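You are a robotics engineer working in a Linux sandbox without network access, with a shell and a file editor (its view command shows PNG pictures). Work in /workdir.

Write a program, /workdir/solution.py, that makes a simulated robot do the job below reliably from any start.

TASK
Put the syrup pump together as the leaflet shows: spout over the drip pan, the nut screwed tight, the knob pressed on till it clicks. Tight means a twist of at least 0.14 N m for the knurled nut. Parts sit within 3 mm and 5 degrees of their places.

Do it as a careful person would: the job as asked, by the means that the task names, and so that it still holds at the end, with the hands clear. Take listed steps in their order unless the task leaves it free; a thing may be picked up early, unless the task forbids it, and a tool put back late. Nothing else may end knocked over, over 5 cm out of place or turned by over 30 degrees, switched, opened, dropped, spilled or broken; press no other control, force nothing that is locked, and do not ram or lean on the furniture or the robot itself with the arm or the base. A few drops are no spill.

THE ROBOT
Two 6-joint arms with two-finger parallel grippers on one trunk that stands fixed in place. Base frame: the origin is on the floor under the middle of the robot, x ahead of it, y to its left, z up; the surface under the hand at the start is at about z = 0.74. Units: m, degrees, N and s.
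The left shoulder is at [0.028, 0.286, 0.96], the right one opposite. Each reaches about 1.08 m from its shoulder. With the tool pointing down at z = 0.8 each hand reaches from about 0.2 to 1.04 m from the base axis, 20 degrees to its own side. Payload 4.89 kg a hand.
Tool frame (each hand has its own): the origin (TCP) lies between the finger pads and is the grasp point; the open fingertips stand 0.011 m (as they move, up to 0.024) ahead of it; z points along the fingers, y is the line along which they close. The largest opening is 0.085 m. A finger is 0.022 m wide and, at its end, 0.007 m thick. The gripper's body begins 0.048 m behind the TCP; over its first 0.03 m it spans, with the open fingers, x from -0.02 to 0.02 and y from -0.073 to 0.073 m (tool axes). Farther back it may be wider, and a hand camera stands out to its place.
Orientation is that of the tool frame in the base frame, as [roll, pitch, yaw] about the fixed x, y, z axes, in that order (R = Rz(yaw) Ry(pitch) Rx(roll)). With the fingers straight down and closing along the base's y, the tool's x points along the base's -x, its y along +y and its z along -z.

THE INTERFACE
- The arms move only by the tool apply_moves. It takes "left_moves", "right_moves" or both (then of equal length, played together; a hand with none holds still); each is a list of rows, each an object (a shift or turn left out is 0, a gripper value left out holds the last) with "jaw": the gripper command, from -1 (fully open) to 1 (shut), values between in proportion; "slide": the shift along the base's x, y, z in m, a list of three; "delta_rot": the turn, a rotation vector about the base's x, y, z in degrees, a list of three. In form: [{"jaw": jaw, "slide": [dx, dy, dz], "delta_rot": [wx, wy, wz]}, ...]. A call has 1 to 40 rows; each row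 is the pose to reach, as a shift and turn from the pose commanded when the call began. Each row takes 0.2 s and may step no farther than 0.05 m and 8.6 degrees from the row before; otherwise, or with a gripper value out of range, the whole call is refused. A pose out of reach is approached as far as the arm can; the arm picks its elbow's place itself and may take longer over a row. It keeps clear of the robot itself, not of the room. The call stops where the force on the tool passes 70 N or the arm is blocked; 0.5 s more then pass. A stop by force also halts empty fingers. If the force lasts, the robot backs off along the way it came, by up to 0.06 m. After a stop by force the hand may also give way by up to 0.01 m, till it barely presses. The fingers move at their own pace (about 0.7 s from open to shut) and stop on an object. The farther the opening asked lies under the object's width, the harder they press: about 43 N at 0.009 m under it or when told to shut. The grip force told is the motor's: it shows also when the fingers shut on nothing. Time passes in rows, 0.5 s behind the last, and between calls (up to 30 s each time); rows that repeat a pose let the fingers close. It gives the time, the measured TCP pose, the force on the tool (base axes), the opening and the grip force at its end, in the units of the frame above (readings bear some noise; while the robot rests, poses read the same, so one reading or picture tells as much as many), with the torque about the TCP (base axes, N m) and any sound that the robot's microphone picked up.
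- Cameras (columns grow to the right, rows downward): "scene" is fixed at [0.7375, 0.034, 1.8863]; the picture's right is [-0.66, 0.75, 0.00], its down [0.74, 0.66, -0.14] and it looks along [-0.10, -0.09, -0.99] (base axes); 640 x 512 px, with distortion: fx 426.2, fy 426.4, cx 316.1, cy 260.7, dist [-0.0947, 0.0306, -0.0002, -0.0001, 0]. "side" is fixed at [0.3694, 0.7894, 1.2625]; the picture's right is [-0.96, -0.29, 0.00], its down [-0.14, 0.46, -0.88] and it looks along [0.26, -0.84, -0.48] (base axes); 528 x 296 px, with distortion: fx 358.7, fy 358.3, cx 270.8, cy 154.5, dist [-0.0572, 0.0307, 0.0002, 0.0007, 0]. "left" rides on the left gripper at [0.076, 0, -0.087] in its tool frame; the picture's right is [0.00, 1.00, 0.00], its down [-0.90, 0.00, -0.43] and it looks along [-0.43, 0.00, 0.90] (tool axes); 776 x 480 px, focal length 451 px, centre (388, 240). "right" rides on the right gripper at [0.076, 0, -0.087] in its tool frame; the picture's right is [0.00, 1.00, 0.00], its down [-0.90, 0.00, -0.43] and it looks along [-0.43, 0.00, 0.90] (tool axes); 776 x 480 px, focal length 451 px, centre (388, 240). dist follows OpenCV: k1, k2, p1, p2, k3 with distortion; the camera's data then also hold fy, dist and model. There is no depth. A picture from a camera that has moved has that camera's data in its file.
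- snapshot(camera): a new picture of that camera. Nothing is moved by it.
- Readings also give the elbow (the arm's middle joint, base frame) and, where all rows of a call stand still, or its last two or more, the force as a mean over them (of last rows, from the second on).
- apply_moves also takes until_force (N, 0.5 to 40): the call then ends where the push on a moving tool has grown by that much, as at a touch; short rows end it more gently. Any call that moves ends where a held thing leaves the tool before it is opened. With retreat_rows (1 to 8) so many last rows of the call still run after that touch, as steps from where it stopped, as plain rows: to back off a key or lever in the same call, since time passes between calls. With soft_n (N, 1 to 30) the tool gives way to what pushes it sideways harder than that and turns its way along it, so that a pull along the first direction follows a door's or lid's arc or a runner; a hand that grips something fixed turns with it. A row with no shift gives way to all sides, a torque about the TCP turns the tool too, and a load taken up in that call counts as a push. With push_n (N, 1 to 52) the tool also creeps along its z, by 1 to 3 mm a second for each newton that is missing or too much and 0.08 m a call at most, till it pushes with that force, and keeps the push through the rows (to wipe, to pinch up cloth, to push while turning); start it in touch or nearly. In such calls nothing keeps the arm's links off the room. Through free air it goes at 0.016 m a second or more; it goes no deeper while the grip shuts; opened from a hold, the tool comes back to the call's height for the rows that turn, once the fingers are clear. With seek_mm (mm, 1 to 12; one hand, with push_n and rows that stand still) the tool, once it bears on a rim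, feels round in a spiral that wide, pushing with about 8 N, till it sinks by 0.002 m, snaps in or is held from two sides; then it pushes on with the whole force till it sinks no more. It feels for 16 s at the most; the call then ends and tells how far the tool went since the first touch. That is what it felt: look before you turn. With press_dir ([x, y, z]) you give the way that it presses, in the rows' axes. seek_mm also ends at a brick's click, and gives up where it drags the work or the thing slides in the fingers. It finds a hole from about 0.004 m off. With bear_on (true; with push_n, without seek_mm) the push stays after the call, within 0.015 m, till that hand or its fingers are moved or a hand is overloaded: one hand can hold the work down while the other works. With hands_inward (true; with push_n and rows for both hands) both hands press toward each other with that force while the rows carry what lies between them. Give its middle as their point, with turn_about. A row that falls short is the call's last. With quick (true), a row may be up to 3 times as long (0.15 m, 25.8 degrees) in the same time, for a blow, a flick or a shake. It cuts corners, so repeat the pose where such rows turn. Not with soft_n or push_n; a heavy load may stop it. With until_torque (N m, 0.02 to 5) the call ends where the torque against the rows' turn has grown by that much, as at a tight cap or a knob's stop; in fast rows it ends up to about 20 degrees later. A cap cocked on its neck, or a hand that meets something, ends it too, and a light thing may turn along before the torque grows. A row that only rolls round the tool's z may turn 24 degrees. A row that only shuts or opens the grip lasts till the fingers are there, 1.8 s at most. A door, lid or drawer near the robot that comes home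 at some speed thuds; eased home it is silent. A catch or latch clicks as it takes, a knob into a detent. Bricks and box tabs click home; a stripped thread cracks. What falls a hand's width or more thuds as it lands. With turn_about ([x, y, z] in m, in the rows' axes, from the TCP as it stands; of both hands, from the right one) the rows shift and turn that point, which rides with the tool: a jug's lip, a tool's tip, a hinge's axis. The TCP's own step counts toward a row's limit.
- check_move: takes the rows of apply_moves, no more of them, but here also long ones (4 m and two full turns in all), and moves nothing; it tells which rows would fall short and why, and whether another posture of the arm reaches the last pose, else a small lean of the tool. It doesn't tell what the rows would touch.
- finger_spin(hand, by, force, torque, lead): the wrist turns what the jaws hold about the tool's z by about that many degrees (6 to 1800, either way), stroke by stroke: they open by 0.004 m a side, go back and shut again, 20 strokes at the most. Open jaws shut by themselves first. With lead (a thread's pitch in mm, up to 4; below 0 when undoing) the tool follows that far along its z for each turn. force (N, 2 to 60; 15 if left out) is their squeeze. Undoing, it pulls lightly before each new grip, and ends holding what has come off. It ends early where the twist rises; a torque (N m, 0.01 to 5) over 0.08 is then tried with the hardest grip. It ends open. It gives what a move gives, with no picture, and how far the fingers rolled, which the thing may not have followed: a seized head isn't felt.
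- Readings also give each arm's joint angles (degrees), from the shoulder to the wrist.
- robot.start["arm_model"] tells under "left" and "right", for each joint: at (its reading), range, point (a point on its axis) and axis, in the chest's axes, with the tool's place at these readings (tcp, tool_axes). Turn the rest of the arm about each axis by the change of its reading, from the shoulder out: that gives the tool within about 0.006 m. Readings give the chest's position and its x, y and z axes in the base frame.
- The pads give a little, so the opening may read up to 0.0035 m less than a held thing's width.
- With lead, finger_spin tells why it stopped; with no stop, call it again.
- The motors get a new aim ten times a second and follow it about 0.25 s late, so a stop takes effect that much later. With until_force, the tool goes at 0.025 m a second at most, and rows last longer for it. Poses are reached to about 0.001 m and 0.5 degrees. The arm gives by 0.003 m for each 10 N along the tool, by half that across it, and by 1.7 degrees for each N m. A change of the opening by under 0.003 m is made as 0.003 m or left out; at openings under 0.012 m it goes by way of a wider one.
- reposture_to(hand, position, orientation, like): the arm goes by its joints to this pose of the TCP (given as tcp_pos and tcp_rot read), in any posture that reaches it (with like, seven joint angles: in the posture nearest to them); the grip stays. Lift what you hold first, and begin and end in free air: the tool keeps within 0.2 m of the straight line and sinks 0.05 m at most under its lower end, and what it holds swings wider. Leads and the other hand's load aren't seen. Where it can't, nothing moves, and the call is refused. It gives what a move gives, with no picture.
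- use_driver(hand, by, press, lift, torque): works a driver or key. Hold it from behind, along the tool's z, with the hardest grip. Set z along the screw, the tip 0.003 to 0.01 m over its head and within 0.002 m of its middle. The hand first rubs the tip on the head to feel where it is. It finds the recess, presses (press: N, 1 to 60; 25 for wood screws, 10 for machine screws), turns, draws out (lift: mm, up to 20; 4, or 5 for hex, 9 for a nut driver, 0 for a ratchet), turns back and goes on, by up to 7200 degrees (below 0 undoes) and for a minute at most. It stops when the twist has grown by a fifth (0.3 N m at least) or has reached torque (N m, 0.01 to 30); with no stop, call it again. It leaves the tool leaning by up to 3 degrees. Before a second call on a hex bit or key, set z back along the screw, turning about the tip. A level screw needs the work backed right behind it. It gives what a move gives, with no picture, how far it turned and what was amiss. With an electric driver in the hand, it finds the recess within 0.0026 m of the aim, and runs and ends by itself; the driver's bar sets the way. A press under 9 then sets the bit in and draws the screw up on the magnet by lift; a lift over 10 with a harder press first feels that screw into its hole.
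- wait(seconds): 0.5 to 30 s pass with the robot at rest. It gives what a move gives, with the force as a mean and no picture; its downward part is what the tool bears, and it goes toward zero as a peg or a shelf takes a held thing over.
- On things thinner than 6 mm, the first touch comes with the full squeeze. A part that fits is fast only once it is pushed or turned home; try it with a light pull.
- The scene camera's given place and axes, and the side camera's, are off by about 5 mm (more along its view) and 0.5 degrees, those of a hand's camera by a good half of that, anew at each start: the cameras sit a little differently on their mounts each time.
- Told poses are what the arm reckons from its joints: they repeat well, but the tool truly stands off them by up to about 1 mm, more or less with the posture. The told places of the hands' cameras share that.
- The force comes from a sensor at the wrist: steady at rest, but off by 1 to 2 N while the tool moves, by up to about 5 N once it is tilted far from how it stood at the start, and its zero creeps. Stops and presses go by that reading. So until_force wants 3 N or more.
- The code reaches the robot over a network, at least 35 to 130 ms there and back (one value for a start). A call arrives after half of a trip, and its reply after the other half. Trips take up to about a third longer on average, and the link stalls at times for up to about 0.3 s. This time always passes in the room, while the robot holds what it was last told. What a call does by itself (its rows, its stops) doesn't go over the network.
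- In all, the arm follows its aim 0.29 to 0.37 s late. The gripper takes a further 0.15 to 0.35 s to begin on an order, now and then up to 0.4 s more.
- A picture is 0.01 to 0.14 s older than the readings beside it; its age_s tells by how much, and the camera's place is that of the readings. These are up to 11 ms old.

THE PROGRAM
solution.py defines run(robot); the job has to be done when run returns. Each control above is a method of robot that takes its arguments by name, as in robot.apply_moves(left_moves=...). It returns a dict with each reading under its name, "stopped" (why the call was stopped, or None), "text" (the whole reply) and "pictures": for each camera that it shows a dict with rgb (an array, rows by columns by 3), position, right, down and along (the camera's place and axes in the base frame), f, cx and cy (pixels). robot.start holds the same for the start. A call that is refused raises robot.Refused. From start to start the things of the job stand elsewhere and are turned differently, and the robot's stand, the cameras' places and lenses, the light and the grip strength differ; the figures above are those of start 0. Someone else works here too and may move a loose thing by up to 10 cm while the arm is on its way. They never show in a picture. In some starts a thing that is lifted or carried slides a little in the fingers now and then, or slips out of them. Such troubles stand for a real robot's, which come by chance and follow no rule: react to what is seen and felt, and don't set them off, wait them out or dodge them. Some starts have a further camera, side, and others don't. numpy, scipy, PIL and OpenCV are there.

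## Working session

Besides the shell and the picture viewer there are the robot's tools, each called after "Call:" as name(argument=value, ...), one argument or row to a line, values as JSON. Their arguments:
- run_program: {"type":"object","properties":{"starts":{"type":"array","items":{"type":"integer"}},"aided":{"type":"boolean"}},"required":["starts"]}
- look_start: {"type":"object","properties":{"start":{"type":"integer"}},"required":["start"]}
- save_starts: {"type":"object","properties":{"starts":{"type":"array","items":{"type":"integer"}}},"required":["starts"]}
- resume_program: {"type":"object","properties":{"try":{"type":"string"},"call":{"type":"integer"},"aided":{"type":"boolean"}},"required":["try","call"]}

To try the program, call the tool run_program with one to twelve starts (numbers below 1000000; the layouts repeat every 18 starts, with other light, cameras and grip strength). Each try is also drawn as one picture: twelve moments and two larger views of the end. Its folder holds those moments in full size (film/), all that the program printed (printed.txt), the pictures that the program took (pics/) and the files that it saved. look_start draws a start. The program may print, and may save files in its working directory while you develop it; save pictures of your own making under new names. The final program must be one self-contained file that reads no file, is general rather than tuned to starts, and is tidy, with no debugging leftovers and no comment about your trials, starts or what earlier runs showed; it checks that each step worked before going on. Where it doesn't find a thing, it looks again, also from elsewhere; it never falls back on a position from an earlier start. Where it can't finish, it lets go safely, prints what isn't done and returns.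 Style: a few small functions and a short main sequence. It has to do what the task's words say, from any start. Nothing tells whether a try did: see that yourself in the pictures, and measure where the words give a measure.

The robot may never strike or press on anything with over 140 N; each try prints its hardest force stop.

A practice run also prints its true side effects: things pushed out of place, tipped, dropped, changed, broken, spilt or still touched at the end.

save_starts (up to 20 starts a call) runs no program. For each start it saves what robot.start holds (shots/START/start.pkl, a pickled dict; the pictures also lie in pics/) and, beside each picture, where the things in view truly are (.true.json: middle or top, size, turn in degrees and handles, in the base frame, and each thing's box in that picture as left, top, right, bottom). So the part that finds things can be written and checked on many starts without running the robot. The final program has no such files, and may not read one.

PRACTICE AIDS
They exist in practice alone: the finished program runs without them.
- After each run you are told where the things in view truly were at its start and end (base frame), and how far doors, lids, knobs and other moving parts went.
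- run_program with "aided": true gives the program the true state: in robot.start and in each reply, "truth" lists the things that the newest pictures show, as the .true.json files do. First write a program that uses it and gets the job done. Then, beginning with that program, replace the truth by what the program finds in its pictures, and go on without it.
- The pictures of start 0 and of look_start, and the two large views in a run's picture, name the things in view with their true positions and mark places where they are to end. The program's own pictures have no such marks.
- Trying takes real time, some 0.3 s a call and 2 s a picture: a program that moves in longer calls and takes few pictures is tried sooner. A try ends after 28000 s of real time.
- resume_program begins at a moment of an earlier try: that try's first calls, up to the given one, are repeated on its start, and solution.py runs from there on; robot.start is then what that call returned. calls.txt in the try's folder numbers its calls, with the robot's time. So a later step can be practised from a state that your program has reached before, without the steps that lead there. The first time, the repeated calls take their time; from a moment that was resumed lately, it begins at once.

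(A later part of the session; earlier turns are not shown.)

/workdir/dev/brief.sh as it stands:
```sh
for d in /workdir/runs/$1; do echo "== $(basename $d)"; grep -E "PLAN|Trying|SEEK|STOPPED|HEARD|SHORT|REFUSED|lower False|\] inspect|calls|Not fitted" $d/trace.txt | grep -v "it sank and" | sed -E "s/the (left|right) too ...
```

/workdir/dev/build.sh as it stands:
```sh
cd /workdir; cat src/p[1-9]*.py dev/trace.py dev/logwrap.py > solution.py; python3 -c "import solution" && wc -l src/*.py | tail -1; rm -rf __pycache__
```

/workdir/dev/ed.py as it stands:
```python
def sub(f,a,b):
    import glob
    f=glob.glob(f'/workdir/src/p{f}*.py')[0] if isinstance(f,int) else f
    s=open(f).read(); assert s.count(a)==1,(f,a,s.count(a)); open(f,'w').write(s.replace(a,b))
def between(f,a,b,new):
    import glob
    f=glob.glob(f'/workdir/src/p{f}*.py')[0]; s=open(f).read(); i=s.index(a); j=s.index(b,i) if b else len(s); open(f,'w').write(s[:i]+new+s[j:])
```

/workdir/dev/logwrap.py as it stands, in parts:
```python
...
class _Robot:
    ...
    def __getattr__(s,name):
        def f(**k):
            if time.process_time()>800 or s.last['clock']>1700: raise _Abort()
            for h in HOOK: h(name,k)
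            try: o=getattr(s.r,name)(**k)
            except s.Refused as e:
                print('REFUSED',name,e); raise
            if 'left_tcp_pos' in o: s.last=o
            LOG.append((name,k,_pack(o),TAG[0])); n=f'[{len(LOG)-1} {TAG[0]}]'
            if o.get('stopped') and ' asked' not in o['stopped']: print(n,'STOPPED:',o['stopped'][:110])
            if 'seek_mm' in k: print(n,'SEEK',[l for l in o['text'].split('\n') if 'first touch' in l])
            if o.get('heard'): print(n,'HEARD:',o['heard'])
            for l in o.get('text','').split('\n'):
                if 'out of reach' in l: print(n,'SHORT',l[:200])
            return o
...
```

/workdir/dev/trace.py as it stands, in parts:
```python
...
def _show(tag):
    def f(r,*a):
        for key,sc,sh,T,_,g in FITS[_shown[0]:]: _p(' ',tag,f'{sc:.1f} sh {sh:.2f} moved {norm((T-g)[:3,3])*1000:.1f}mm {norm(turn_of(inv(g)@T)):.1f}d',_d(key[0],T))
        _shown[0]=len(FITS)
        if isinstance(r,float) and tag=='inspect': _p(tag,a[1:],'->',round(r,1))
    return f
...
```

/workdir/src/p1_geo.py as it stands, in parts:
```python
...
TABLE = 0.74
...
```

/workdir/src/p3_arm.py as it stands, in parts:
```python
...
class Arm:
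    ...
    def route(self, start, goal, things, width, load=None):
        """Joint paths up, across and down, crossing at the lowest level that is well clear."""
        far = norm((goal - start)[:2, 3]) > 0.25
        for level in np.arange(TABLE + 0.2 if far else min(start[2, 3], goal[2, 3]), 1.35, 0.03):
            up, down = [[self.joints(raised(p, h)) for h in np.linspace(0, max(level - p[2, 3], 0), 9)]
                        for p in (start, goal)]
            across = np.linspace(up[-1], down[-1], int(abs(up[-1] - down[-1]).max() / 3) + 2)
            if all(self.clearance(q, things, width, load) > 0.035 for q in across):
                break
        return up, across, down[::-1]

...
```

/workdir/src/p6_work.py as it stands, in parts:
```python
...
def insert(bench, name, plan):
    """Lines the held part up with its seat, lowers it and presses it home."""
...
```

View /workdir/pics/a.png

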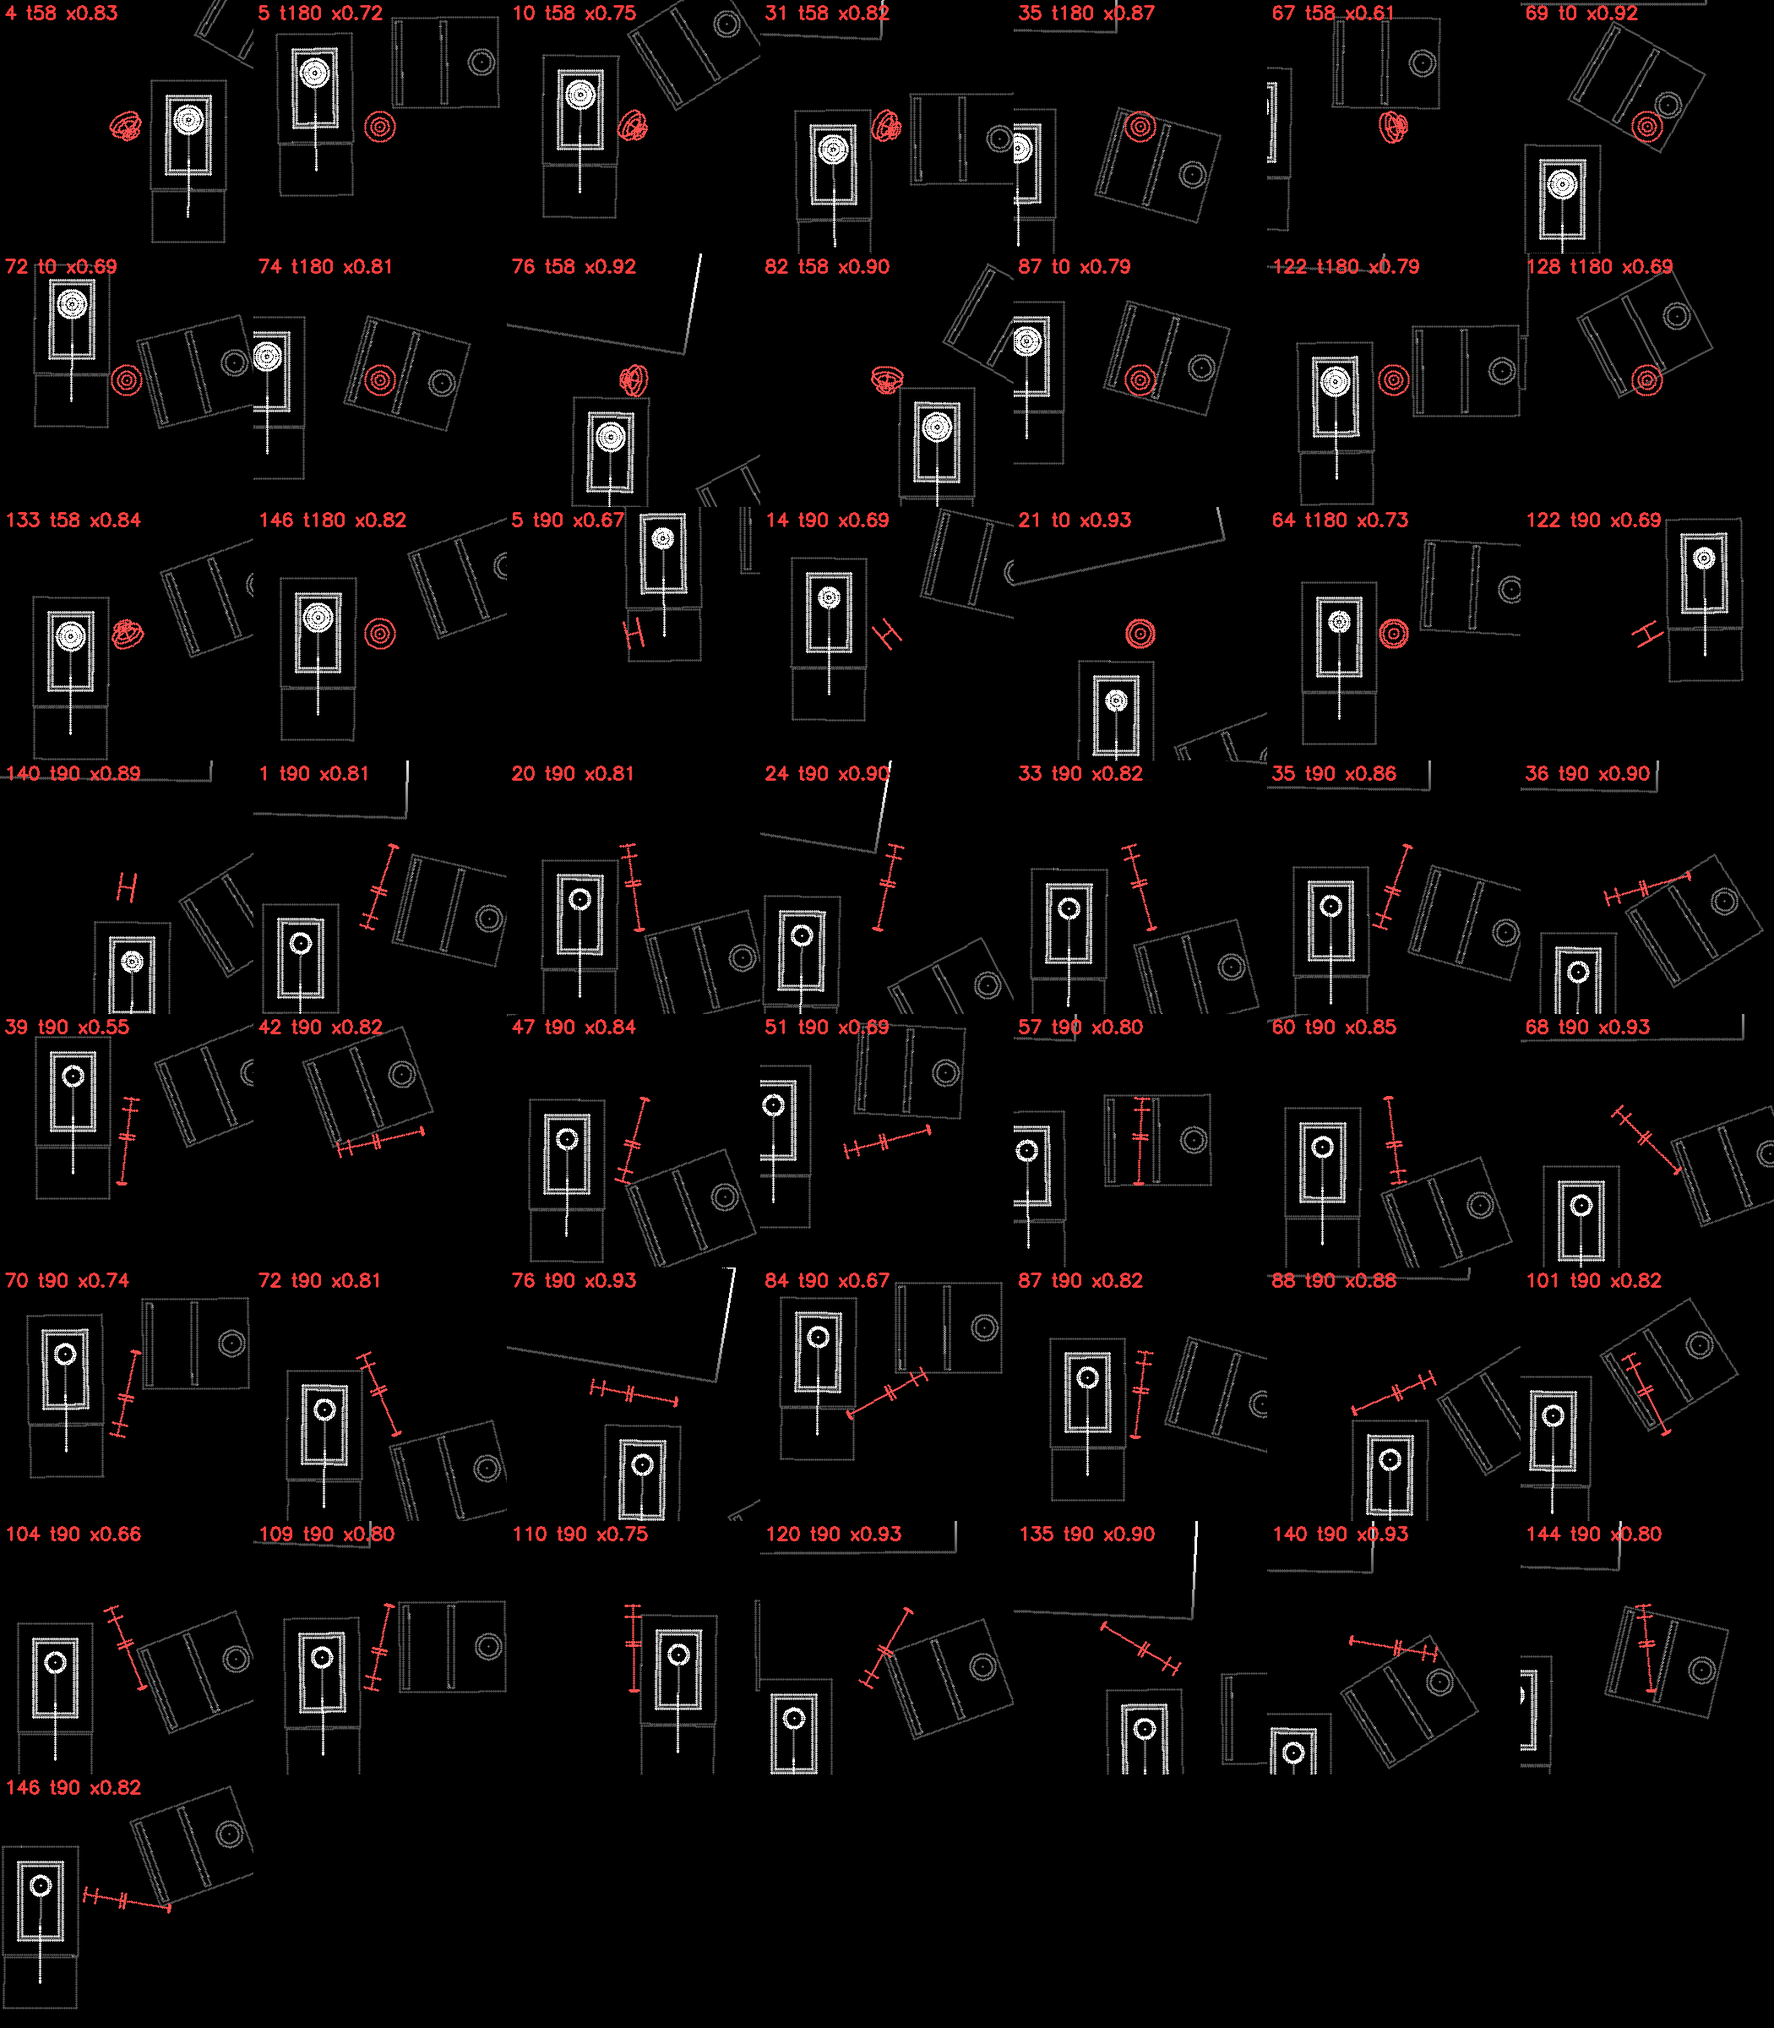

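```bash
cd /workdir && export OMP_NUM_THREADS=1 OPENBLAS_NUM_THREADS=1; python3 - <<'E'
import sys; sys.path.insert(0,'dev')
from ed import *
sub(3,'''        far = norm((goal - start)[:2, 3]) > 0.25
        for level in np.arange(TABLE + 0.2 if far else''','''        high = norm((goal - start)[:2, 3]) > 0.25 and not load
        for level in np.arange(TABLE + 0.2 if high else''')
sub('/workdir/dev/logwrap.py',"process_time()>800 or s.last['clock']>1700","process_time()>1000 or s.last['clock']>2000")
sub('/workdir/dev/trace.py',"if isinstance(r,float) and","if isinstance(r,float) and")
E
timeout 500 python3 dev/t_plan.py | cut -c1-110; sh dev/build.sh
```

```text
jar 992 2
body 2862 29
plunger 3144 37
nut 1872 39
knob 936 40
 1254 totalmultiprocessing.pool.RemoteTraceback: 
"""
Traceback (most recent call last):
  File "/workdir/dev/t_plan.py", line 22, in job
    t=time.time(); a,run=plan_strokes(b.arms,raised(b.things[n],.0135),37,without(b.things,'nut','plunger')); o.append(f'{i:2} strokes {a.name} {len(run)*8} tilt {np.degrees(np.arccos(-run[0][2,2])):.0f} {time.time()-t:.0f}s')
                         ~~~~~~~~~~~~^^^^^^^^^^^^^^^^^^^^^^^^^^^^^^^^^^^^^^^^^^^^^^^^^^^^^^^^^^^^^^^^^^^^^^^
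TypeError: plan_strokes() takes 3 positional arguments but 4 were given
"""

The above exception was the direct cause of the following exception:

Traceback (most recent call last):
  File "/workdir/dev/t_plan.py", line 28, in <module>
    for o in Pool(2).map(job,I): print('\n'.join(o))
             ~~~~~~~~~~~^^^^^^^
TypeError: plan_strokes() takes 3 positional arguments but 4 were given
```

```bash
cd /workdir && export OMP_NUM_THREADS=1 OPENBLAS_NUM_THREADS=1; sed -i 's/,.0135),37,without/,.012),without/' dev/t_plan.py; timeout 550 python3 dev/t_plan.py | sed 's/ q \[.*\]//' | cut -c1-110
```

```text
jar 992 1
body 2862 29
plunger 3144 36
nut 1872 38
knob 936 39
 0 jar        0.6 right w56 pt[ 0.  0. 91.] tilt pick 0 set 0 room 85 0s
 0 body       2.8 right w27 pt[  0. -20.  25.] tilt pick 37 set 45 room 55 0s
 0 plunger    0.2 right w12 pt[ 0.  0. 97.] tilt pick 0 set 0 room 35 0s
 0 nut        1.2 left  w37 pt[ 0.   0.  13.5] tilt pick 0 set 0 room 10 1s
 0 strokes left 336 tilt 0 4s
 0 knob       0.6 right w39 pt[ 0.   0.  17.5] tilt pick 0 set 0 room 27 1s
 1 jar        2.1 left  w56 pt[  0. -38.  91.] tilt pick 0 set 0 room 12 0s
 1 body       2.3 right w27 pt[  0. -20.  25.] tilt pick 48 set 30 room 21 0s
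 1 plunger    0.4 right w12 pt[ 0.  0. 97.] tilt pick 9 set 0 room 37 0s
 1 nut        1.1 left  w37 pt[ 0.   0.  13.5] tilt pick 0 set 0 room 10 1s
 1 strokes left 336 tilt 0 4s
 1 knob       0.5 right w39 pt[ 0.   0.  17.5] tilt pick 0 set 0 room 27 0s
 2 jar        0.6 right w56 pt[ 0.  0. 91.] tilt pick 0 set 0 room 60 0s
 2 body       4.1 left  w27 pt[  0. -20.  32.] tilt pick 51 set 45 room 10 1s
 2 plunger    0.2 right w12 pt[ 0.  0. 97.] tilt pick 1 set 0 room 29 0s
 2 nut        0.9 right w37 pt[ 0.   0.  13.5] tilt pick 0 set 0 room 14 1s
 2 strokes right 336 tilt 0 3s
 2 knob       0.3 right w39 pt[ 0.   0.  17.5] tilt pick 0 set 0 room 24 0s
 3 jar        1.3 left  w56 pt[ 0.  0. 91.] tilt pick 8 set 8 room 40 0s
 3 body       2.3 left  w27 pt[  0. -20.  25.] tilt pick 50 set 30 room 54 0s
 3 plunger    0.5 right w12 pt[ 0.  0. 97.] tilt pick 8 set 8 room 29 0s
 3 nut        2.9 left  w37 pt[-1.1  0.6 18.3] tilt pick 15 set 15 room 21 1s
 3 strokes right 336 tilt 0 2s
 3 knob       0.7 right w39 pt[ 0.   0.  17.5] tilt pick 8 set 8 room 17 0s
 4 jar        0.6 left  w56 pt[ 0.  0. 91.] tilt pick 0 set 0 room 45 0s
 4 body       2.4 left  w27 pt[  0. -20.  25.] tilt pick 49 set 30 room 75 0s
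 4 plunger    0.8 right w12 pt[ 0.  0. 97.] tilt pick 15 set 15 room 31 1s
 4 nut        1.9 left  w37 pt[ 0.   0.  13.5] tilt pick 0 set 0 room 10 1s
 4 strokes left 336 tilt 0 2s
 4 knob       1.0 right w39 pt[ 0.   0.  17.5] tilt pick 15 set 15 room 14 0s
 5 jar        0.6 left  w56 pt[ 0.  0. 91.] tilt pick 0 set 0 room 118 0s
 5 body       5.6 left  w27 pt[  0. -20.  25.] tilt pick 44 set 45 room 5 2s
 5 plunger    0.4 right w12 pt[ 0.  0. 97.] tilt pick 10 set 0 room 17 0s
 5 nut        1.1 left  w37 pt[ 0.   0.  13.5] tilt pick 0 set 0 room 12 0s
 5 strokes left 336 tilt 0 3s
 5 knob       0.4 right w39 pt[ 0.   0.  17.5] tilt pick 0 set 0 room 25 0s
 6 jar        1.3 left  w56 pt[ 0.  0. 91.] tilt pick 8 set 8 room 37 0s
 6 body       2.2 left  w27 pt[  0. -20.  25.] tilt pick 50 set 30 room 51 0s
 6 plunger    0.5 right w12 pt[ 0.  0. 97.] tilt pick 8 set 8 room 35 0s
 6 nut        1.1 right w37 pt[ 0.   0.  13.5] tilt pick 0 set 0 room 13 1s
 6 strokes right 336 tilt 0 2s
 6 knob       0.6 right w39 pt[ 0.   0.  17.5] tilt pick 8 set 8 room 20 0s
 8 jar        0.6 left  w56 pt[ 0.  0. 91.] tilt pick 0 set 0 room 144 0s
 8 body       2.8 right w27 pt[  0. -20.  25.] tilt pick 59 set 30 room 14 0s
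 8 plunger    0.2 right w12 pt[ 0.  0. 97.] tilt pick 0 set 0 room 34 0s
 8 nut        0.8 right w37 pt[ 0.   0.  13.5] tilt pick 0 set 0 room 14 1s
 8 strokes left 336 tilt 0 4s
 8 knob       0.3 right w39 pt[ 0.   0.  17.5] tilt pick 0 set 0 room 25 0s
 9 jar        0.6 left  w56 pt[ 0.  0. 91.] tilt pick 0 set 0 room 104 0s
 9 body       4.0 right w27 pt[  0. -20.  25.] tilt pick 35 set 60 room 27 0s
 9 plunger    0.2 right w12 pt[ 0.  0. 97.] tilt pick 0 set 0 room 28 0s
 9 nut        1.0 right w37 pt[ 0.   0.  13.5] tilt pick 0 set 0 room 12 1s
 9 strokes left 336 tilt 0 4s
 9 knob       0.3 right w39 pt[ 0.   0.  17.5] tilt pick 0 set 0 room 23 0s
10 jar        0.6 right w56 pt[ 0.  0. 91.] tilt pick 0 set 0 room 40 0s
10 body       1.9 left  w27 pt[  0. -20.  25.] tilt pick 58 set 15 room 26 1s
10 plunger    0.2 right w12 pt[ 0.  0. 97.] tilt pick 1 set 0 room 35 0s
10 nut        0.8 left  w37 pt[ 0.   0.  13.5] tilt pick 0 set 0 room 14 1s
10 strokes left 336 tilt 0 4s
10 knob       0.3 right w39 pt[ 0.   0.  17.5] tilt pick 0 set 0 room 23 0s
12 jar        0.9 left  w56 pt[ 0.  0. 91.] tilt pick 0 set 0 room 320 0s
12 body     NONE room 0 0s
12 body     ASIDE   3.9 left  w27 pt[  0. -20. -30.] tilt pick 26 set 26 yaw 30.0 tilt 79.0 5s
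12 plunger    0.6 right w12 pt[ 0.  0. 97.] tilt pick 9 set 8 room 36 1s
12 nut        2.8 left  w37 pt[-0.3 -0.6 18.5] tilt pick 8 set 8 room 23 1s
12 strokes right 328 tilt 0 2s
12 knob       0.7 right w39 pt[ 0.   0.  17.5] tilt pick 8 set 8 room 19 0s
14 jar        0.6 left  w56 pt[ 0.  0. 91.] tilt pick 0 set 0 room 319 0s
14 body       2.0 left  w27 pt[  0. -20.  25.] tilt pick 55 set 15 room 26 1s
14 plunger    1.4 right w12 pt[ 0.  0. 97.] tilt pick 30 set 30 room 28 0s
14 nut        1.0 left  w37 pt[ 0.   0.  13.5] tilt pick 0 set 0 room 13 0s
14 strokes left 336 tilt 0 2s
14 knob       1.1 right w39 pt[ 0.   0.  17.5] tilt pick 15 set 15 room 16 0s
15 body     ASIDE   0.2 right w27 pt[  0. -20.  25.] tilt pick 36 set 50 yaw 150.0 tilt 79.0 1s
15 jar        0.7 left  w56 pt[ 0.  0. 91.] tilt pick 0 set 0 room 189 1s
15 body       2.3 right w27 pt[  0. -20.  25.] tilt pick 50 set 30 room 49 0s
15 plunger    0.2 right w12 pt[ 0.  0. 97.] tilt pick 0 set 0 room 30 0s
15 nut        1.2 right w37 pt[ 0.   0.  13.5] tilt pick 0 set 0 room 10 1s
15 strokes right 336 tilt 0 3s
15 knob       0.3 right w39 pt[ 0.   0.  17.5] tilt pick 0 set 0 room 23 0s
17 jar        0.6 left  w56 pt[ 0.  0. 91.] tilt pick 0 set 0 room 321 0s
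17 body       2.3 right w27 pt[  0. -20.  25.] tilt pick 45 set 30 room 16 0s
17 plunger    0.2 right w12 pt[ 0.  0. 97.] tilt pick 0 set 0 room 31 0s
17 nut        0.9 right w37 pt[ 0.   0.  13.5] tilt pick 0 set 0 room 13 1s
17 strokes left 336 tilt 0 4s
17 knob       0.3 right w39 pt[ 0.   0.  17.5] tilt pick 0 set 0 room 27 0s
```

Call:
run_program(
  starts=[56,57,58,59,60,62,63,64,67,68,70,71],
  aided=true,
)

```text
start 56: the program ran to its end; ended at 776 s after 372 calls; force stops 0; side effects: none; picture: runs/025_start56/film.png
truly, at the start (base frame, m): syrup jar middle [0.691, 0.045, 0.79], turned 74.0 degrees; pump body middle [0.881, 0.023, 0.766], turned -177.0 degrees; plunger middle [0.713, -0.334, 0.805], turned -76.0 degrees; knurled nut middle [0.57, 0.175, 0.749], turned 37.0 degrees; pump knob middle [0.642, -0.586, 0.754], turned -123.0 degrees; pump stand middle [0.702, -0.288, 0.79], turned -76.0 degrees
truly, at the end (base frame, m): syrup jar middle [0.77, -0.12, 0.81], turned -91.0 degrees; pump body middle [0.738, -0.119, 0.841], turned -92.0 degrees; plunger middle [0.789, -0.121, 0.897], turned 173.0 degrees; knurled nut middle [0.789, -0.121, 0.902], turned -113.0 degrees; pump knob middle [0.789, -0.121, 0.957], turned 87.0 degrees
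The pump is put together.

start 57: the program ran to its end; ended at 883 s after 405 calls; force stops 0; side effects: none; picture: runs/025_start57/film.png
truly, at the start (base frame, m): syrup jar middle [0.82, 0.186, 0.79], turned 71.0 degrees; pump body middle [0.821, 0.077, 0.766], turned 93.0 degrees; plunger middle [0.761, -0.277, 0.805], turned -71.0 degrees; knurled nut middle [0.826, 0.274, 0.749], turned 115.0 degrees; pump knob middle [0.957, -0.293, 0.754], turned -10.0 degrees; pump stand middle [0.745, -0.232, 0.79], turned -71.0 degrees
truly, at the end (base frame, m): syrup jar middle [0.82, -0.07, 0.81], turned 89.0 degrees; pump body middle [0.789, -0.07, 0.841], turned -91.0 degrees; plunger middle [0.841, -0.071, 0.897], turned 41.0 degrees; knurled nut middle [0.841, -0.071, 0.902], turned 5.0 degrees; pump knob middle [0.841, -0.071, 0.957], turned -10.0 degrees
The pump is put together.

start 58: the program ran to its end; ended at 769 s after 370 calls; force stops 0; side effects: none; picture: runs/025_start58/film.png
truly, at the start (base frame, m): syrup jar middle [0.743, 0.335, 0.79], turned 133.0 degrees; pump body middle [0.816, 0.225, 0.766], turned 142.0 degrees; plunger middle [0.806, -0.199, 0.805], turned -105.0 degrees; knurled nut middle [0.928, 0.489, 0.749], turned 55.0 degrees; pump knob middle [0.811, -0.318, 0.754], turned -4.0 degrees; pump stand middle [0.818, -0.153, 0.79], turned -105.0 degrees
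truly, at the end (base frame, m): syrup jar middle [0.82, 0.03, 0.81], turned -91.0 degrees; pump body middle [0.788, 0.031, 0.841], turned -91.0 degrees; plunger middle [0.84, 0.029, 0.897], turned 34.0 degrees; knurled nut middle [0.839, 0.029, 0.902], turned -95.0 degrees; pump knob middle [0.84, 0.03, 0.957], turned -3.0 degrees
The pump is put together.

start 59: the program ran to its end; ended at 848 s after 412 calls; force stops 0; side effects: none; picture: runs/025_start59/film.png
truly, at the start (base frame, m): syrup jar middle [0.908, 0.342, 0.79], turned 154.0 degrees; pump body middle [0.817, -0.273, 0.772], turned 63.0 degrees; plunger middle [0.882, -0.204, 0.806], turned -56.0 degrees; knurled nut middle [0.759, 0.211, 0.749], turned -10.0 degrees; pump knob middle [0.826, -0.541, 0.754], turned 18.0 degrees; pump stand middle [0.857, -0.171, 0.79], turned -57.0 degrees
truly, at the end (base frame, m): syrup jar middle [0.77, -0.02, 0.81], turned 89.0 degrees; pump body middle [0.739, -0.02, 0.841], turned -91.0 degrees; plunger middle [0.79, -0.021, 0.897], turned 66.0 degrees; knurled nut middle [0.79, -0.021, 0.902], turned -161.0 degrees; pump knob middle [0.79, -0.022, 0.957], turned -12.0 degrees
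The pump is put together.

start 60: the program ran to its end; ended at 925 s after 428 calls; force stops 0; side effects: none; picture: runs/025_start60/film.png
truly, at the start (base frame, m): syrup jar middle [0.884, 0.245, 0.79], turned -111.0 degrees; pump body middle [0.793, 0.158, 0.766], turned 78.0 degrees; plunger middle [0.778, -0.314, 0.805], turned -62.0 degrees; knurled nut middle [0.638, 0.164, 0.749], turned 173.0 degrees; pump knob middle [0.685, -0.529, 0.754], turned 59.0 degrees; pump stand middle [0.755, -0.272, 0.79], turned -62.0 degrees
truly, at the end (base frame, m): syrup jar middle [0.82, -0.07, 0.81], turned -91.0 degrees; pump body middle [0.789, -0.069, 0.841], turned -91.0 degrees; plunger middle [0.84, -0.071, 0.897], turned -37.0 degrees; knurled nut middle [0.84, -0.071, 0.902], turned 173.0 degrees; pump knob middle [0.84, -0.071, 0.957], turned 89.0 degrees
The pump is put together.

start 62: the program ran to its end; ended at 1110 s after 547 calls; force stops 0; side effects: none; picture: runs/025_start62/film.png
truly, at the start (base frame, m): syrup jar middle [0.768, 0.194, 0.79], turned -173.0 degrees; pump body middle [0.631, -0.267, 0.766], turned -58.0 degrees; plunger middle [0.783, -0.297, 0.805], turned -93.0 degrees; knurled nut middle [0.656, 0.186, 0.749], turned 168.0 degrees; pump knob middle [0.614, -0.357, 0.754], turned 143.0 degrees; pump stand middle [0.786, -0.249, 0.79], turned -93.0 degrees
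truly, at the end (base frame, m): syrup jar middle [0.72, -0.07, 0.81], turned -91.0 degrees; pump body middle [0.689, -0.069, 0.841], turned -92.0 degrees; plunger middle [0.74, -0.071, 0.897], turned 165.0 degrees; knurled nut middle [0.74, -0.071, 0.902], turned 166.0 degrees; pump knob middle [0.74, -0.071, 0.957], turned -127.0 degrees
The pump is put together.

start 63: the program ran to its end; ended at 785 s after 369 calls; force stops 0; side effects: none; picture: runs/025_start63/film.png
truly, at the start (base frame, m): syrup jar middle [0.714, 0.235, 0.79], turned -136.0 degrees; pump body middle [0.89, -0.05, 0.766], turned 142.0 degrees; plunger middle [0.755, -0.188, 0.805], turned -90.0 degrees; knurled nut middle [0.622, 0.14, 0.749], turned 88.0 degrees; pump knob middle [0.675, -0.261, 0.754], turned -166.0 degrees; pump stand middle [0.755, -0.14, 0.79], turned -90.0 degrees
truly, at the end (base frame, m): syrup jar middle [0.72, 0.03, 0.81], turned -91.0 degrees; pump body middle [0.689, 0.031, 0.841], turned -91.0 degrees; plunger middle [0.74, 0.03, 0.897], turned 56.0 degrees; knurled nut middle [0.74, 0.03, 0.902], turned -155.0 degrees; pump knob middle [0.739, 0.03, 0.957], turned -136.0 degrees
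The pump is put together.

start 64: the program ran to its end; ended at 768 s after 379 calls; force stops 0; side effects: none; picture: runs/025_start64/film.png
truly, at the start (base frame, m): syrup jar middle [0.397, -0.048, 0.79], turned 80.0 degrees; pump body middle [0.437, -0.165, 0.765], turned -99.0 degrees; plunger middle [0.694, -0.344, 0.805], turned -92.0 degrees; knurled nut middle [0.543, 0.058, 0.749], turned 146.0 degrees; pump knob middle [0.594, -0.424, 0.754], turned 40.0 degrees; pump stand middle [0.696, -0.296, 0.79], turned -92.0 degrees
truly, at the end (base frame, m): syrup jar middle [0.62, -0.12, 0.81], turned 89.0 degrees; pump body middle [0.589, -0.119, 0.841], turned -92.0 degrees; plunger middle [0.64, -0.121, 0.897], turned -83.0 degrees; knurled nut middle [0.64, -0.121, 0.902], turned -100.0 degrees; pump knob middle [0.64, -0.121, 0.957], turned -134.0 degrees
The pump is put together.

start 67: the program ran to its end; ended at 801 s after 375 calls; force stops 0; side effects: none; picture: runs/025_start67/film.png
truly, at the start (base frame, m): syrup jar middle [0.479, 0.334, 0.79], turned 127.0 degrees; pump body middle [0.597, -0.146, 0.766], turned -156.0 degrees; plunger middle [0.773, -0.167, 0.805], turned -89.0 degrees; knurled nut middle [0.76, 0.326, 0.749], turned 168.0 degrees; pump knob middle [0.47, -0.256, 0.754], turned 128.0 degrees; pump stand middle [0.772, -0.119, 0.79], turned -89.0 degrees
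truly, at the end (base frame, m): syrup jar middle [0.67, 0.03, 0.81], turned 89.0 degrees; pump body middle [0.638, 0.031, 0.841], turned -92.0 degrees; plunger middle [0.689, 0.029, 0.897], turned 75.0 degrees; knurled nut middle [0.689, 0.029, 0.902], turned -16.0 degrees; pump knob middle [0.689, 0.029, 0.957], turned 97.0 degrees
The pump is put together.

start 68: the program ran to its end; ended at 792 s after 375 calls; force stops 0; side effects: none; picture: runs/025_start68/film.png
truly, at the start (base frame, m): syrup jar middle [0.803, 0.537, 0.79], turned 53.0 degrees; pump body middle [0.642, 0.119, 0.765], turned -76.0 degrees; plunger middle [0.946, -0.059, 0.805], turned -121.0 degrees; knurled nut middle [0.761, 0.37, 0.749], turned -165.0 degrees; pump knob middle [0.868, -0.245, 0.754], turned -161.0 degrees
truly, at the end (base frame, m): syrup jar middle [0.82, 0.079, 0.81], turned -90.0 degrees; pump body middle [0.789, 0.08, 0.841], turned -91.0 degrees; plunger middle [0.841, 0.079, 0.897], turned -109.0 degrees; knurled nut middle [0.84, 0.079, 0.902], turned -76.0 degrees; pump knob middle [0.841, 0.079, 0.957], turned -70.0 degrees
The pump is put together.

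start 70: the program ran to its end; ended at 796 s after 387 calls; force stops 0; side effects: none; picture: runs/025_start70/film.png
truly, at the start (base frame, m): syrup jar middle [0.748, 0.195, 0.79], turned 84.0 degrees; pump body middle [0.751, -0.307, 0.766], turned -112.0 degrees; plunger middle [0.884, -0.167, 0.805], turned -64.0 degrees; knurled nut middle [0.714, 0.352, 0.749], turned -52.0 degrees; pump knob middle [0.555, -0.112, 0.754], turned -177.0 degrees
truly, at the end (base frame, m): syrup jar middle [0.72, -0.02, 0.81], turned 89.0 degrees; pump body middle [0.69, -0.019, 0.841], turned -92.0 degrees; plunger middle [0.741, -0.02, 0.897], turned 104.0 degrees; knurled nut middle [0.741, -0.021, 0.902], turned -141.0 degrees; pump knob middle [0.741, -0.02, 0.957], turned 2.0 degrees
The pump is put together.

start 71: the program ran to its end; ended at 776 s after 368 calls; force stops 0; side effects: none; picture: runs/025_start71/film.png
truly, at the start (base frame, m): syrup jar middle [0.684, 0.315, 0.79], turned 89.0 degrees; pump body middle [0.834, -0.136, 0.807], turned -163.0 degrees; plunger middle [0.755, -0.288, 0.805], turned -90.0 degrees; knurled nut middle [0.71, 0.133, 0.749], turned 30.0 degrees; pump knob middle [0.65, -0.384, 0.754], turned -106.0 degrees; pump stand middle [0.755, -0.24, 0.79], turned -90.0 degrees
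truly, at the end (base frame, m): syrup jar middle [0.72, -0.07, 0.81], turned 89.0 degrees; pump body middle [0.689, -0.069, 0.841], turned -91.0 degrees; plunger middle [0.741, -0.07, 0.897], turned 119.0 degrees; knurled nut middle [0.74, -0.071, 0.902], turned 29.0 degrees; pump knob middle [0.741, -0.07, 0.957], turned 135.0 degrees
The pump is put together.
```

```bash
cd /workdir; sh dev/brief.sh '025_*' | cut -c1-120
```

```text
== 025_start56
[25 97s] PLAN jar seat 0.6 right 56 [ 0.  0. 91.] lean 0 0
[83 195s] inspect ('jar',) -> 2.1
[93 228s] PLAN body seat 4.0 left 27 [  0. -20.  32.] lean 51 45
[150 341s] inspect ('body',) -> 2.1
[158 369s] PLAN plunger seat 0.2 right 12 [ 0.  0. 97.] lean 1 0
[214 457s] inspect ('plunger',) -> -2.0
[222 480s] PLAN nut seat 0.9 right 37 [ 0.  0. 14.] lean 0 0
[275 565s] inspect ('nut',) -> 8.7
[309 674s] inspect ('nut',) -> 1.2
[317 695s] PLAN knob seat 0.3 right 39 [ 0.  0. 18.] lean 0 0
[361 press ] HEARD: snap
[370 766s] inspect ('knob',) -> -0.9
calls 373 pictures 63 clock 775.6 cpu 225
== 025_start57
[25 100s] PLAN jar seat 1.3 left 56 [ 0.  0. 91.] lean 8 8
[77 185s] inspect ('jar',) -> 1.5
[86 215s] PLAN body seat 2.2 left 27 [  0. -20.  25.] lean 50 30
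[95 ] STOPPED:  5 (left hand): the held thing left the tool; the commanded pose is now the measured one
Trying again: the body left the fingers
[105 282s] PLAN body seat 2.2 left 27 [  0. -20.  25.] lean 50 30
[161 370s] inspect ('body',) -> 0.4
[169 401s] PLAN plunger seat 0.5 right 12 [ 0.  0. 97.] lean 8 8
[225 491s] inspect ('plunger',) -> -1.4
[234 517s] PLAN nut seat 2.9 left 37 [-1.  1. 18.] lean 15 15
[242 ] STOPPED:  5 (left hand): the held thing left the tool; the commanded pose is now the measured one
Trying again: the nut left the fingers
[252 556s] PLAN nut seat 2.0 left 37 [ 0.  0. 13.] lean 10 15
[303 656s] inspect ('nut',) -> 9.6
[343 777s] inspect ('nut',) -> 0.8
[352 801s] PLAN knob seat 0.6 right 39 [ 0.  0. 18.] lean 8 8
[388 lower ] SEEK [': [-0.0013, -0.0003, -0.0108]']
[394 press ] HEARD: snap
[403 873s] inspect ('knob',) -> 0.3
calls 406 pictures 71 clock 882.8 cpu 279
== 025_start58
[25 99s] PLAN jar seat 0.6 left 56 [ 0.  0. 91.] lean 0 0
[78 186s] inspect ('jar',) -> 1.4
[86 214s] PLAN body seat 2.4 left 27 [  0. -20.  25.] lean 49 30
[142 325s] inspect ('body',) -> -1.5
[150 354s] PLAN plunger seat 0.8 right 12 [ 0.  0. 97.] lean 15 15
[208 452s] inspect ('plunger',) -> -0.5
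[218 478s] PLAN nut seat 1.9 left 37 [ 0.  0. 14.] lean 0 0
[268 551s] inspect ('nut',) -> 9.3
[303 662s] inspect ('nut',) -> 0.3
[312 685s] PLAN knob seat 1.0 right 39 [ 0.  0. 18.] lean 15 15
[359 press ] HEARD: snap
[368 759s] inspect ('knob',) -> -1.2
calls 371 pictures 63 clock 768.5 cpu 227
== 025_start59
[25 94s] PLAN jar seat 0.6 left 56 [ 0.  0. 91.] lean 0 0
[78 178s] inspect ('jar',) -> 1.1
[87 207s] PLAN body seat 5.2 left 27 [  0. -20.  25.] lean 44 45
[144 322s] inspect ('body',) -> 1.9
[154 354s] PLAN plunger seat 0.4 right 12 [ 0.  0. 97.] lean 9 0
[195 lower ] SEEK [': [0.0039, 0.0019, -0.043]']
[220 470s] inspect ('plunger',) -> 8.1
[256 535s] inspect ('plunger',) -> -1.8
[264 558s] PLAN nut seat 1.4 left 37 [ 0.  0. 14.] lean 0 0
[315 632s] inspect ('nut',) -> 10.3
[350 745s] inspect ('nut',) -> 0.7
[359 769s] PLAN knob seat 0.4 right 39 [ 0.  0. 18.] lean 0 0
[395 lower ] SEEK [': [-0.0012, -0.0033, -0.0109]']
[401 press ] HEARD: snap
[410 839s] inspect ('knob',) -> -1.0
calls 413 pictures 65 clock 848.2 cpu 240
== 025_start60
[25 95s] PLAN jar seat 1.3 left 56 [ 0.  0. 91.] lean 8 8
[77 183s] inspect ('jar',) -> 2.3
[86 212s] PLAN body seat 2.2 left 27 [  0. -20.  25.] lean 50 30
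[95 ] STOPPED:  5 (left hand): the held thing left the tool; the commanded pose is now the measured one
Trying again: the body left the fingers
[105 280s] PLAN body seat 2.2 left 27 [  0. -20.  25.] lean 50 30
[114 ] STOPPED:  6 (left hand): the held thing left the tool; the commanded pose is now the measured one
Trying again: the body left the fingers
[124 328s] PLAN body seat 2.2 left 27 [  0. -20.  25.] lean 50 30
[180 420s] inspect ('body',) -> 1.1
[188 449s] PLAN plunger seat 0.5 right 12 [ 0.  0. 97.] lean 8 8
[200 sight ] STOPPED:  16 (right hand): the held thing left the tool; the commanded pose is now the measured one
[200 sight ] HEARD: thud
[207 493s] inspect ('plunger',) -> inf
[215 518s] PLAN plunger seat 1.1 right 12 [ 0.  0. 97.] lean 8 8
[270 602s] inspect ('plunger',) -> -1.9
[278 625s] PLAN nut seat 1.1 right 37 [ 0.  0. 14.] lean 0 0
[330 711s] inspect ('nut',) -> 9.0
[364 819s] inspect ('nut',) -> 0.5
[373 844s] PLAN knob seat 0.6 right 39 [ 0.  0. 18.] lean 8 8
[418 press ] HEARD: snap
[427 917s] inspect ('knob',) -> -0.5
calls 429 pictures 78 clock 924.7 cpu 278
== 025_start62
[26 102s] PLAN jar seat 0.6 left 56 [ 0.  0. 91.] lean 0 0
[79 183s] inspect ('jar',) -> 1.5
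[89 213s] PLAN body seat 2.8 right 27 [  0. -20.  25.] lean 59 30
[125 lower ] SEEK [': [-0.0005, -0.0024, -0.0003]']
[126 309s]   lower False [-1.5 -1.4  4.1]
[155 lower ] SEEK [': [0.0032, 0.0035, 0.0003]']
[156 356s]   lower False [2.1 4.1 4.1]
[185 lower ] SEEK [': [0.0027, 0.0014, -0.0004]']
[186 414s]   lower False [0.7 2.3 4. ]
[214 lower ] SEEK [': [0.0002, -0.0015, -0.0008]']
[215 470s]   lower False [-0.5 -0.2  4. ]
Trying again: the body does not go in
[229 504s] PLAN body seat 2.8 right 27 [  0. -20.  25.] lean 59 30
[265 lower ] SEEK [': [-0.0016, 0.0006, -0.0071]']
[281 590s] inspect ('body',) -> -0.4
[290 619s] PLAN plunger seat 0.2 right 12 [ 0.  0. 97.] lean 0 0
[302 sight ] STOPPED:  15 (right hand): the held thing left the tool; the commanded pose is now the measured one
[302 sight ] HEARD: thud
[309 658s] inspect ('plunger',) -> inf
[319 684s] PLAN plunger seat 6.6 left 12 [ -9.   0. 102.] lean 30 60
[391 791s] inspect ('plunger',) -> -0.1
[399 814s] PLAN nut seat 0.9 right 37 [ 0.  0. 14.] lean 0 0
[450 895s] inspect ('nut',) -> 9.5
[484 1008s] inspect ('nut',) -> -0.1
[495 1033s] PLAN knob seat 0.3 right 39 [ 0.  0. 18.] lean 0 0
[537 press ] HEARD: snap
[546 1102s] inspect ('knob',) -> -0.5
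calls 548 pictures 93 clock 1109.5 cpu 285
== 025_start63
[27 104s] PLAN jar seat 0.6 left 56 [ 0.  0. 91.] lean 0 0
[80 187s] inspect ('jar',) -> 1.8
[89 217s] PLAN body seat 3.9 right 27 [  0. -20.  25.] lean 35 60
[140 320s] inspect ('body',) -> -1.2
[148 353s] PLAN plunger seat 0.2 right 12 [ 0.  0. 97.] lean 2 0
[206 448s] inspect ('plunger',) -> -1.1
[215 473s] PLAN nut seat 1.1 right 37 [ 0.  0. 14.] lean 0 0
[271 573s] inspect ('nut',) -> 9.9
[305 682s] inspect ('nut',) -> 0.9
[313 704s] PLAN knob seat 0.3 right 39 [ 0.  0. 18.] lean 0 0
[358 press ] HEARD: snap
[367 776s] inspect ('knob',) -> -0.4
calls 370 pictures 63 clock 785.0 cpu 233
== 025_start64
[28 99s] PLAN jar seat 0.6 right 56 [ 0.  0. 91.] lean 0 0
[81 182s] inspect ('jar',) -> 1.0
[89 210s] PLAN body seat 1.9 left 27 [  0. -20.  25.] lean 58 15
[150 329s] inspect ('body',) -> 0.8
[158 357s] PLAN plunger seat 0.2 right 12 [ 0.  0. 97.] lean 0 0
[214 444s] inspect ('plunger',) -> -1.7
[223 468s] PLAN nut seat 1.0 right 37 [ 0.  0. 14.] lean 0 0
[275 548s] inspect ('nut',) -> 9.8
[314 664s] inspect ('nut',) -> 0.8
[323 686s] PLAN knob seat 0.3 right 39 [ 0.  0. 18.] lean 0 0
[368 press ] HEARD: snap
[377 760s] inspect ('knob',) -> -0.2
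calls 380 pictures 63 clock 768.1 cpu 230
== 025_start67
[26 98s] PLAN jar seat 0.6 left 56 [ 0.  0. 91.] lean 0 0
Trying again: the jar has been moved
[38 128s] PLAN jar seat 0.7 left 56 [ 0.  0. 91.] lean 0 0
[90 208s] inspect ('jar',) -> 2.2
[98 237s] PLAN body seat 2.8 right 27 [  0. -20.  25.] lean 51 30
[156 358s] inspect ('body',) -> 1.3
[164 388s] PLAN plunger seat 0.2 right 12 [ 0.  0. 97.] lean 5 0
[223 491s] inspect ('plunger',) -> -0.9
[231 514s] PLAN nut seat 1.8 left 37 [ 0.  0. 14.] lean 0 0
[282 592s] inspect ('nut',) -> 8.3
[316 704s] inspect ('nut',) -> 2.5
[324 726s] PLAN knob seat 0.3 right 39 [ 0.  0. 18.] lean 0 0
[364 press ] HEARD: snap
[373 792s] inspect ('knob',) -> 0.5
calls 376 pictures 67 clock 801.2 cpu 239
== 025_start68
[29 104s] PLAN jar seat 0.6 left 56 [ 0.  0. 91.] lean 0 0
[83 194s] inspect ('jar',) -> 0.8
[91 223s] PLAN body seat 2.0 left 27 [  0. -20.  25.] lean 56 15
[143 326s] inspect ('body',) -> -0.1
[152 358s] PLAN plunger seat 1.4 right 12 [ 0.  0. 97.] lean 30 30
[210 459s] inspect ('plunger',) -> 0.9
[219 483s] PLAN nut seat 1.5 left 37 [ 0.  0. 14.] lean 0 0
[271 566s] inspect ('nut',) -> 9.9
[308 684s] inspect ('nut',) -> 0.4
[317 707s] PLAN knob seat 1.1 right 39 [ 0.  0. 18.] lean 15 15
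[364 press ] HEARD: snap
[373 783s] inspect ('knob',) -> -0.5
calls 376 pictures 63 clock 792.4 cpu 224
== 025_start70
[25 101s] PLAN jar seat 0.6 left 56 [ 0.  0. 91.] lean 0 0
[77 183s] inspect ('jar',) -> 1.9
[85 210s] PLAN body seat 2.2 right 27 [  0. -20.  25.] lean 49 30
[140 316s] inspect ('body',) -> 0.4
[149 348s] PLAN plunger seat 0.2 right 12 [ 0.  0. 97.] lean 2 0
[206 440s] inspect ('plunger',) -> -1.1
[216 464s] PLAN nut seat 1.0 left 37 [ 0.  0. 14.] lean 0 0
Trying again: the fingers missed the nut
[233 501s] PLAN nut seat 0.9 left 37 [ 0.  0. 14.] lean 0 0
[284 573s] inspect ('nut',) -> 10.1
[320 683s] inspect ('nut',) -> 0.9
[329 707s] PLAN knob seat 0.3 left 39 [ 0.  0. 18.] lean 0 0
[376 press ] HEARD: snap
[385 786s] inspect ('knob',) -> 1.3
calls 388 pictures 67 clock 795.5 cpu 235
== 025_start71
[26 94s] PLAN jar seat 0.6 left 56 [ 0.  0. 91.] lean 0 0
[78 178s] inspect ('jar',) -> 0.5
[87 208s] PLAN body seat 2.3 right 27 [  0. -20.  25.] lean 45 30
[142 318s] inspect ('body',) -> 2.5
[151 349s] PLAN plunger seat 0.2 right 12 [ 0.  0. 97.] lean 0 0
[207 438s] inspect ('plunger',) -> -0.8
[216 464s] PLAN nut seat 2.3 right 37 [ 0.  0. 14.] lean 0 0
[270 553s] inspect ('nut',) -> 10.1
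[306 670s] inspect ('nut',) -> -0.8
[315 693s] PLAN knob seat 0.3 right 39 [ 0.  0. 18.] lean 0 0
[357 press ] HEARD: snap
[366 766s] inspect ('knob',) -> 1.1
calls 369 pictures 63 clock 775.8 cpu 262
```

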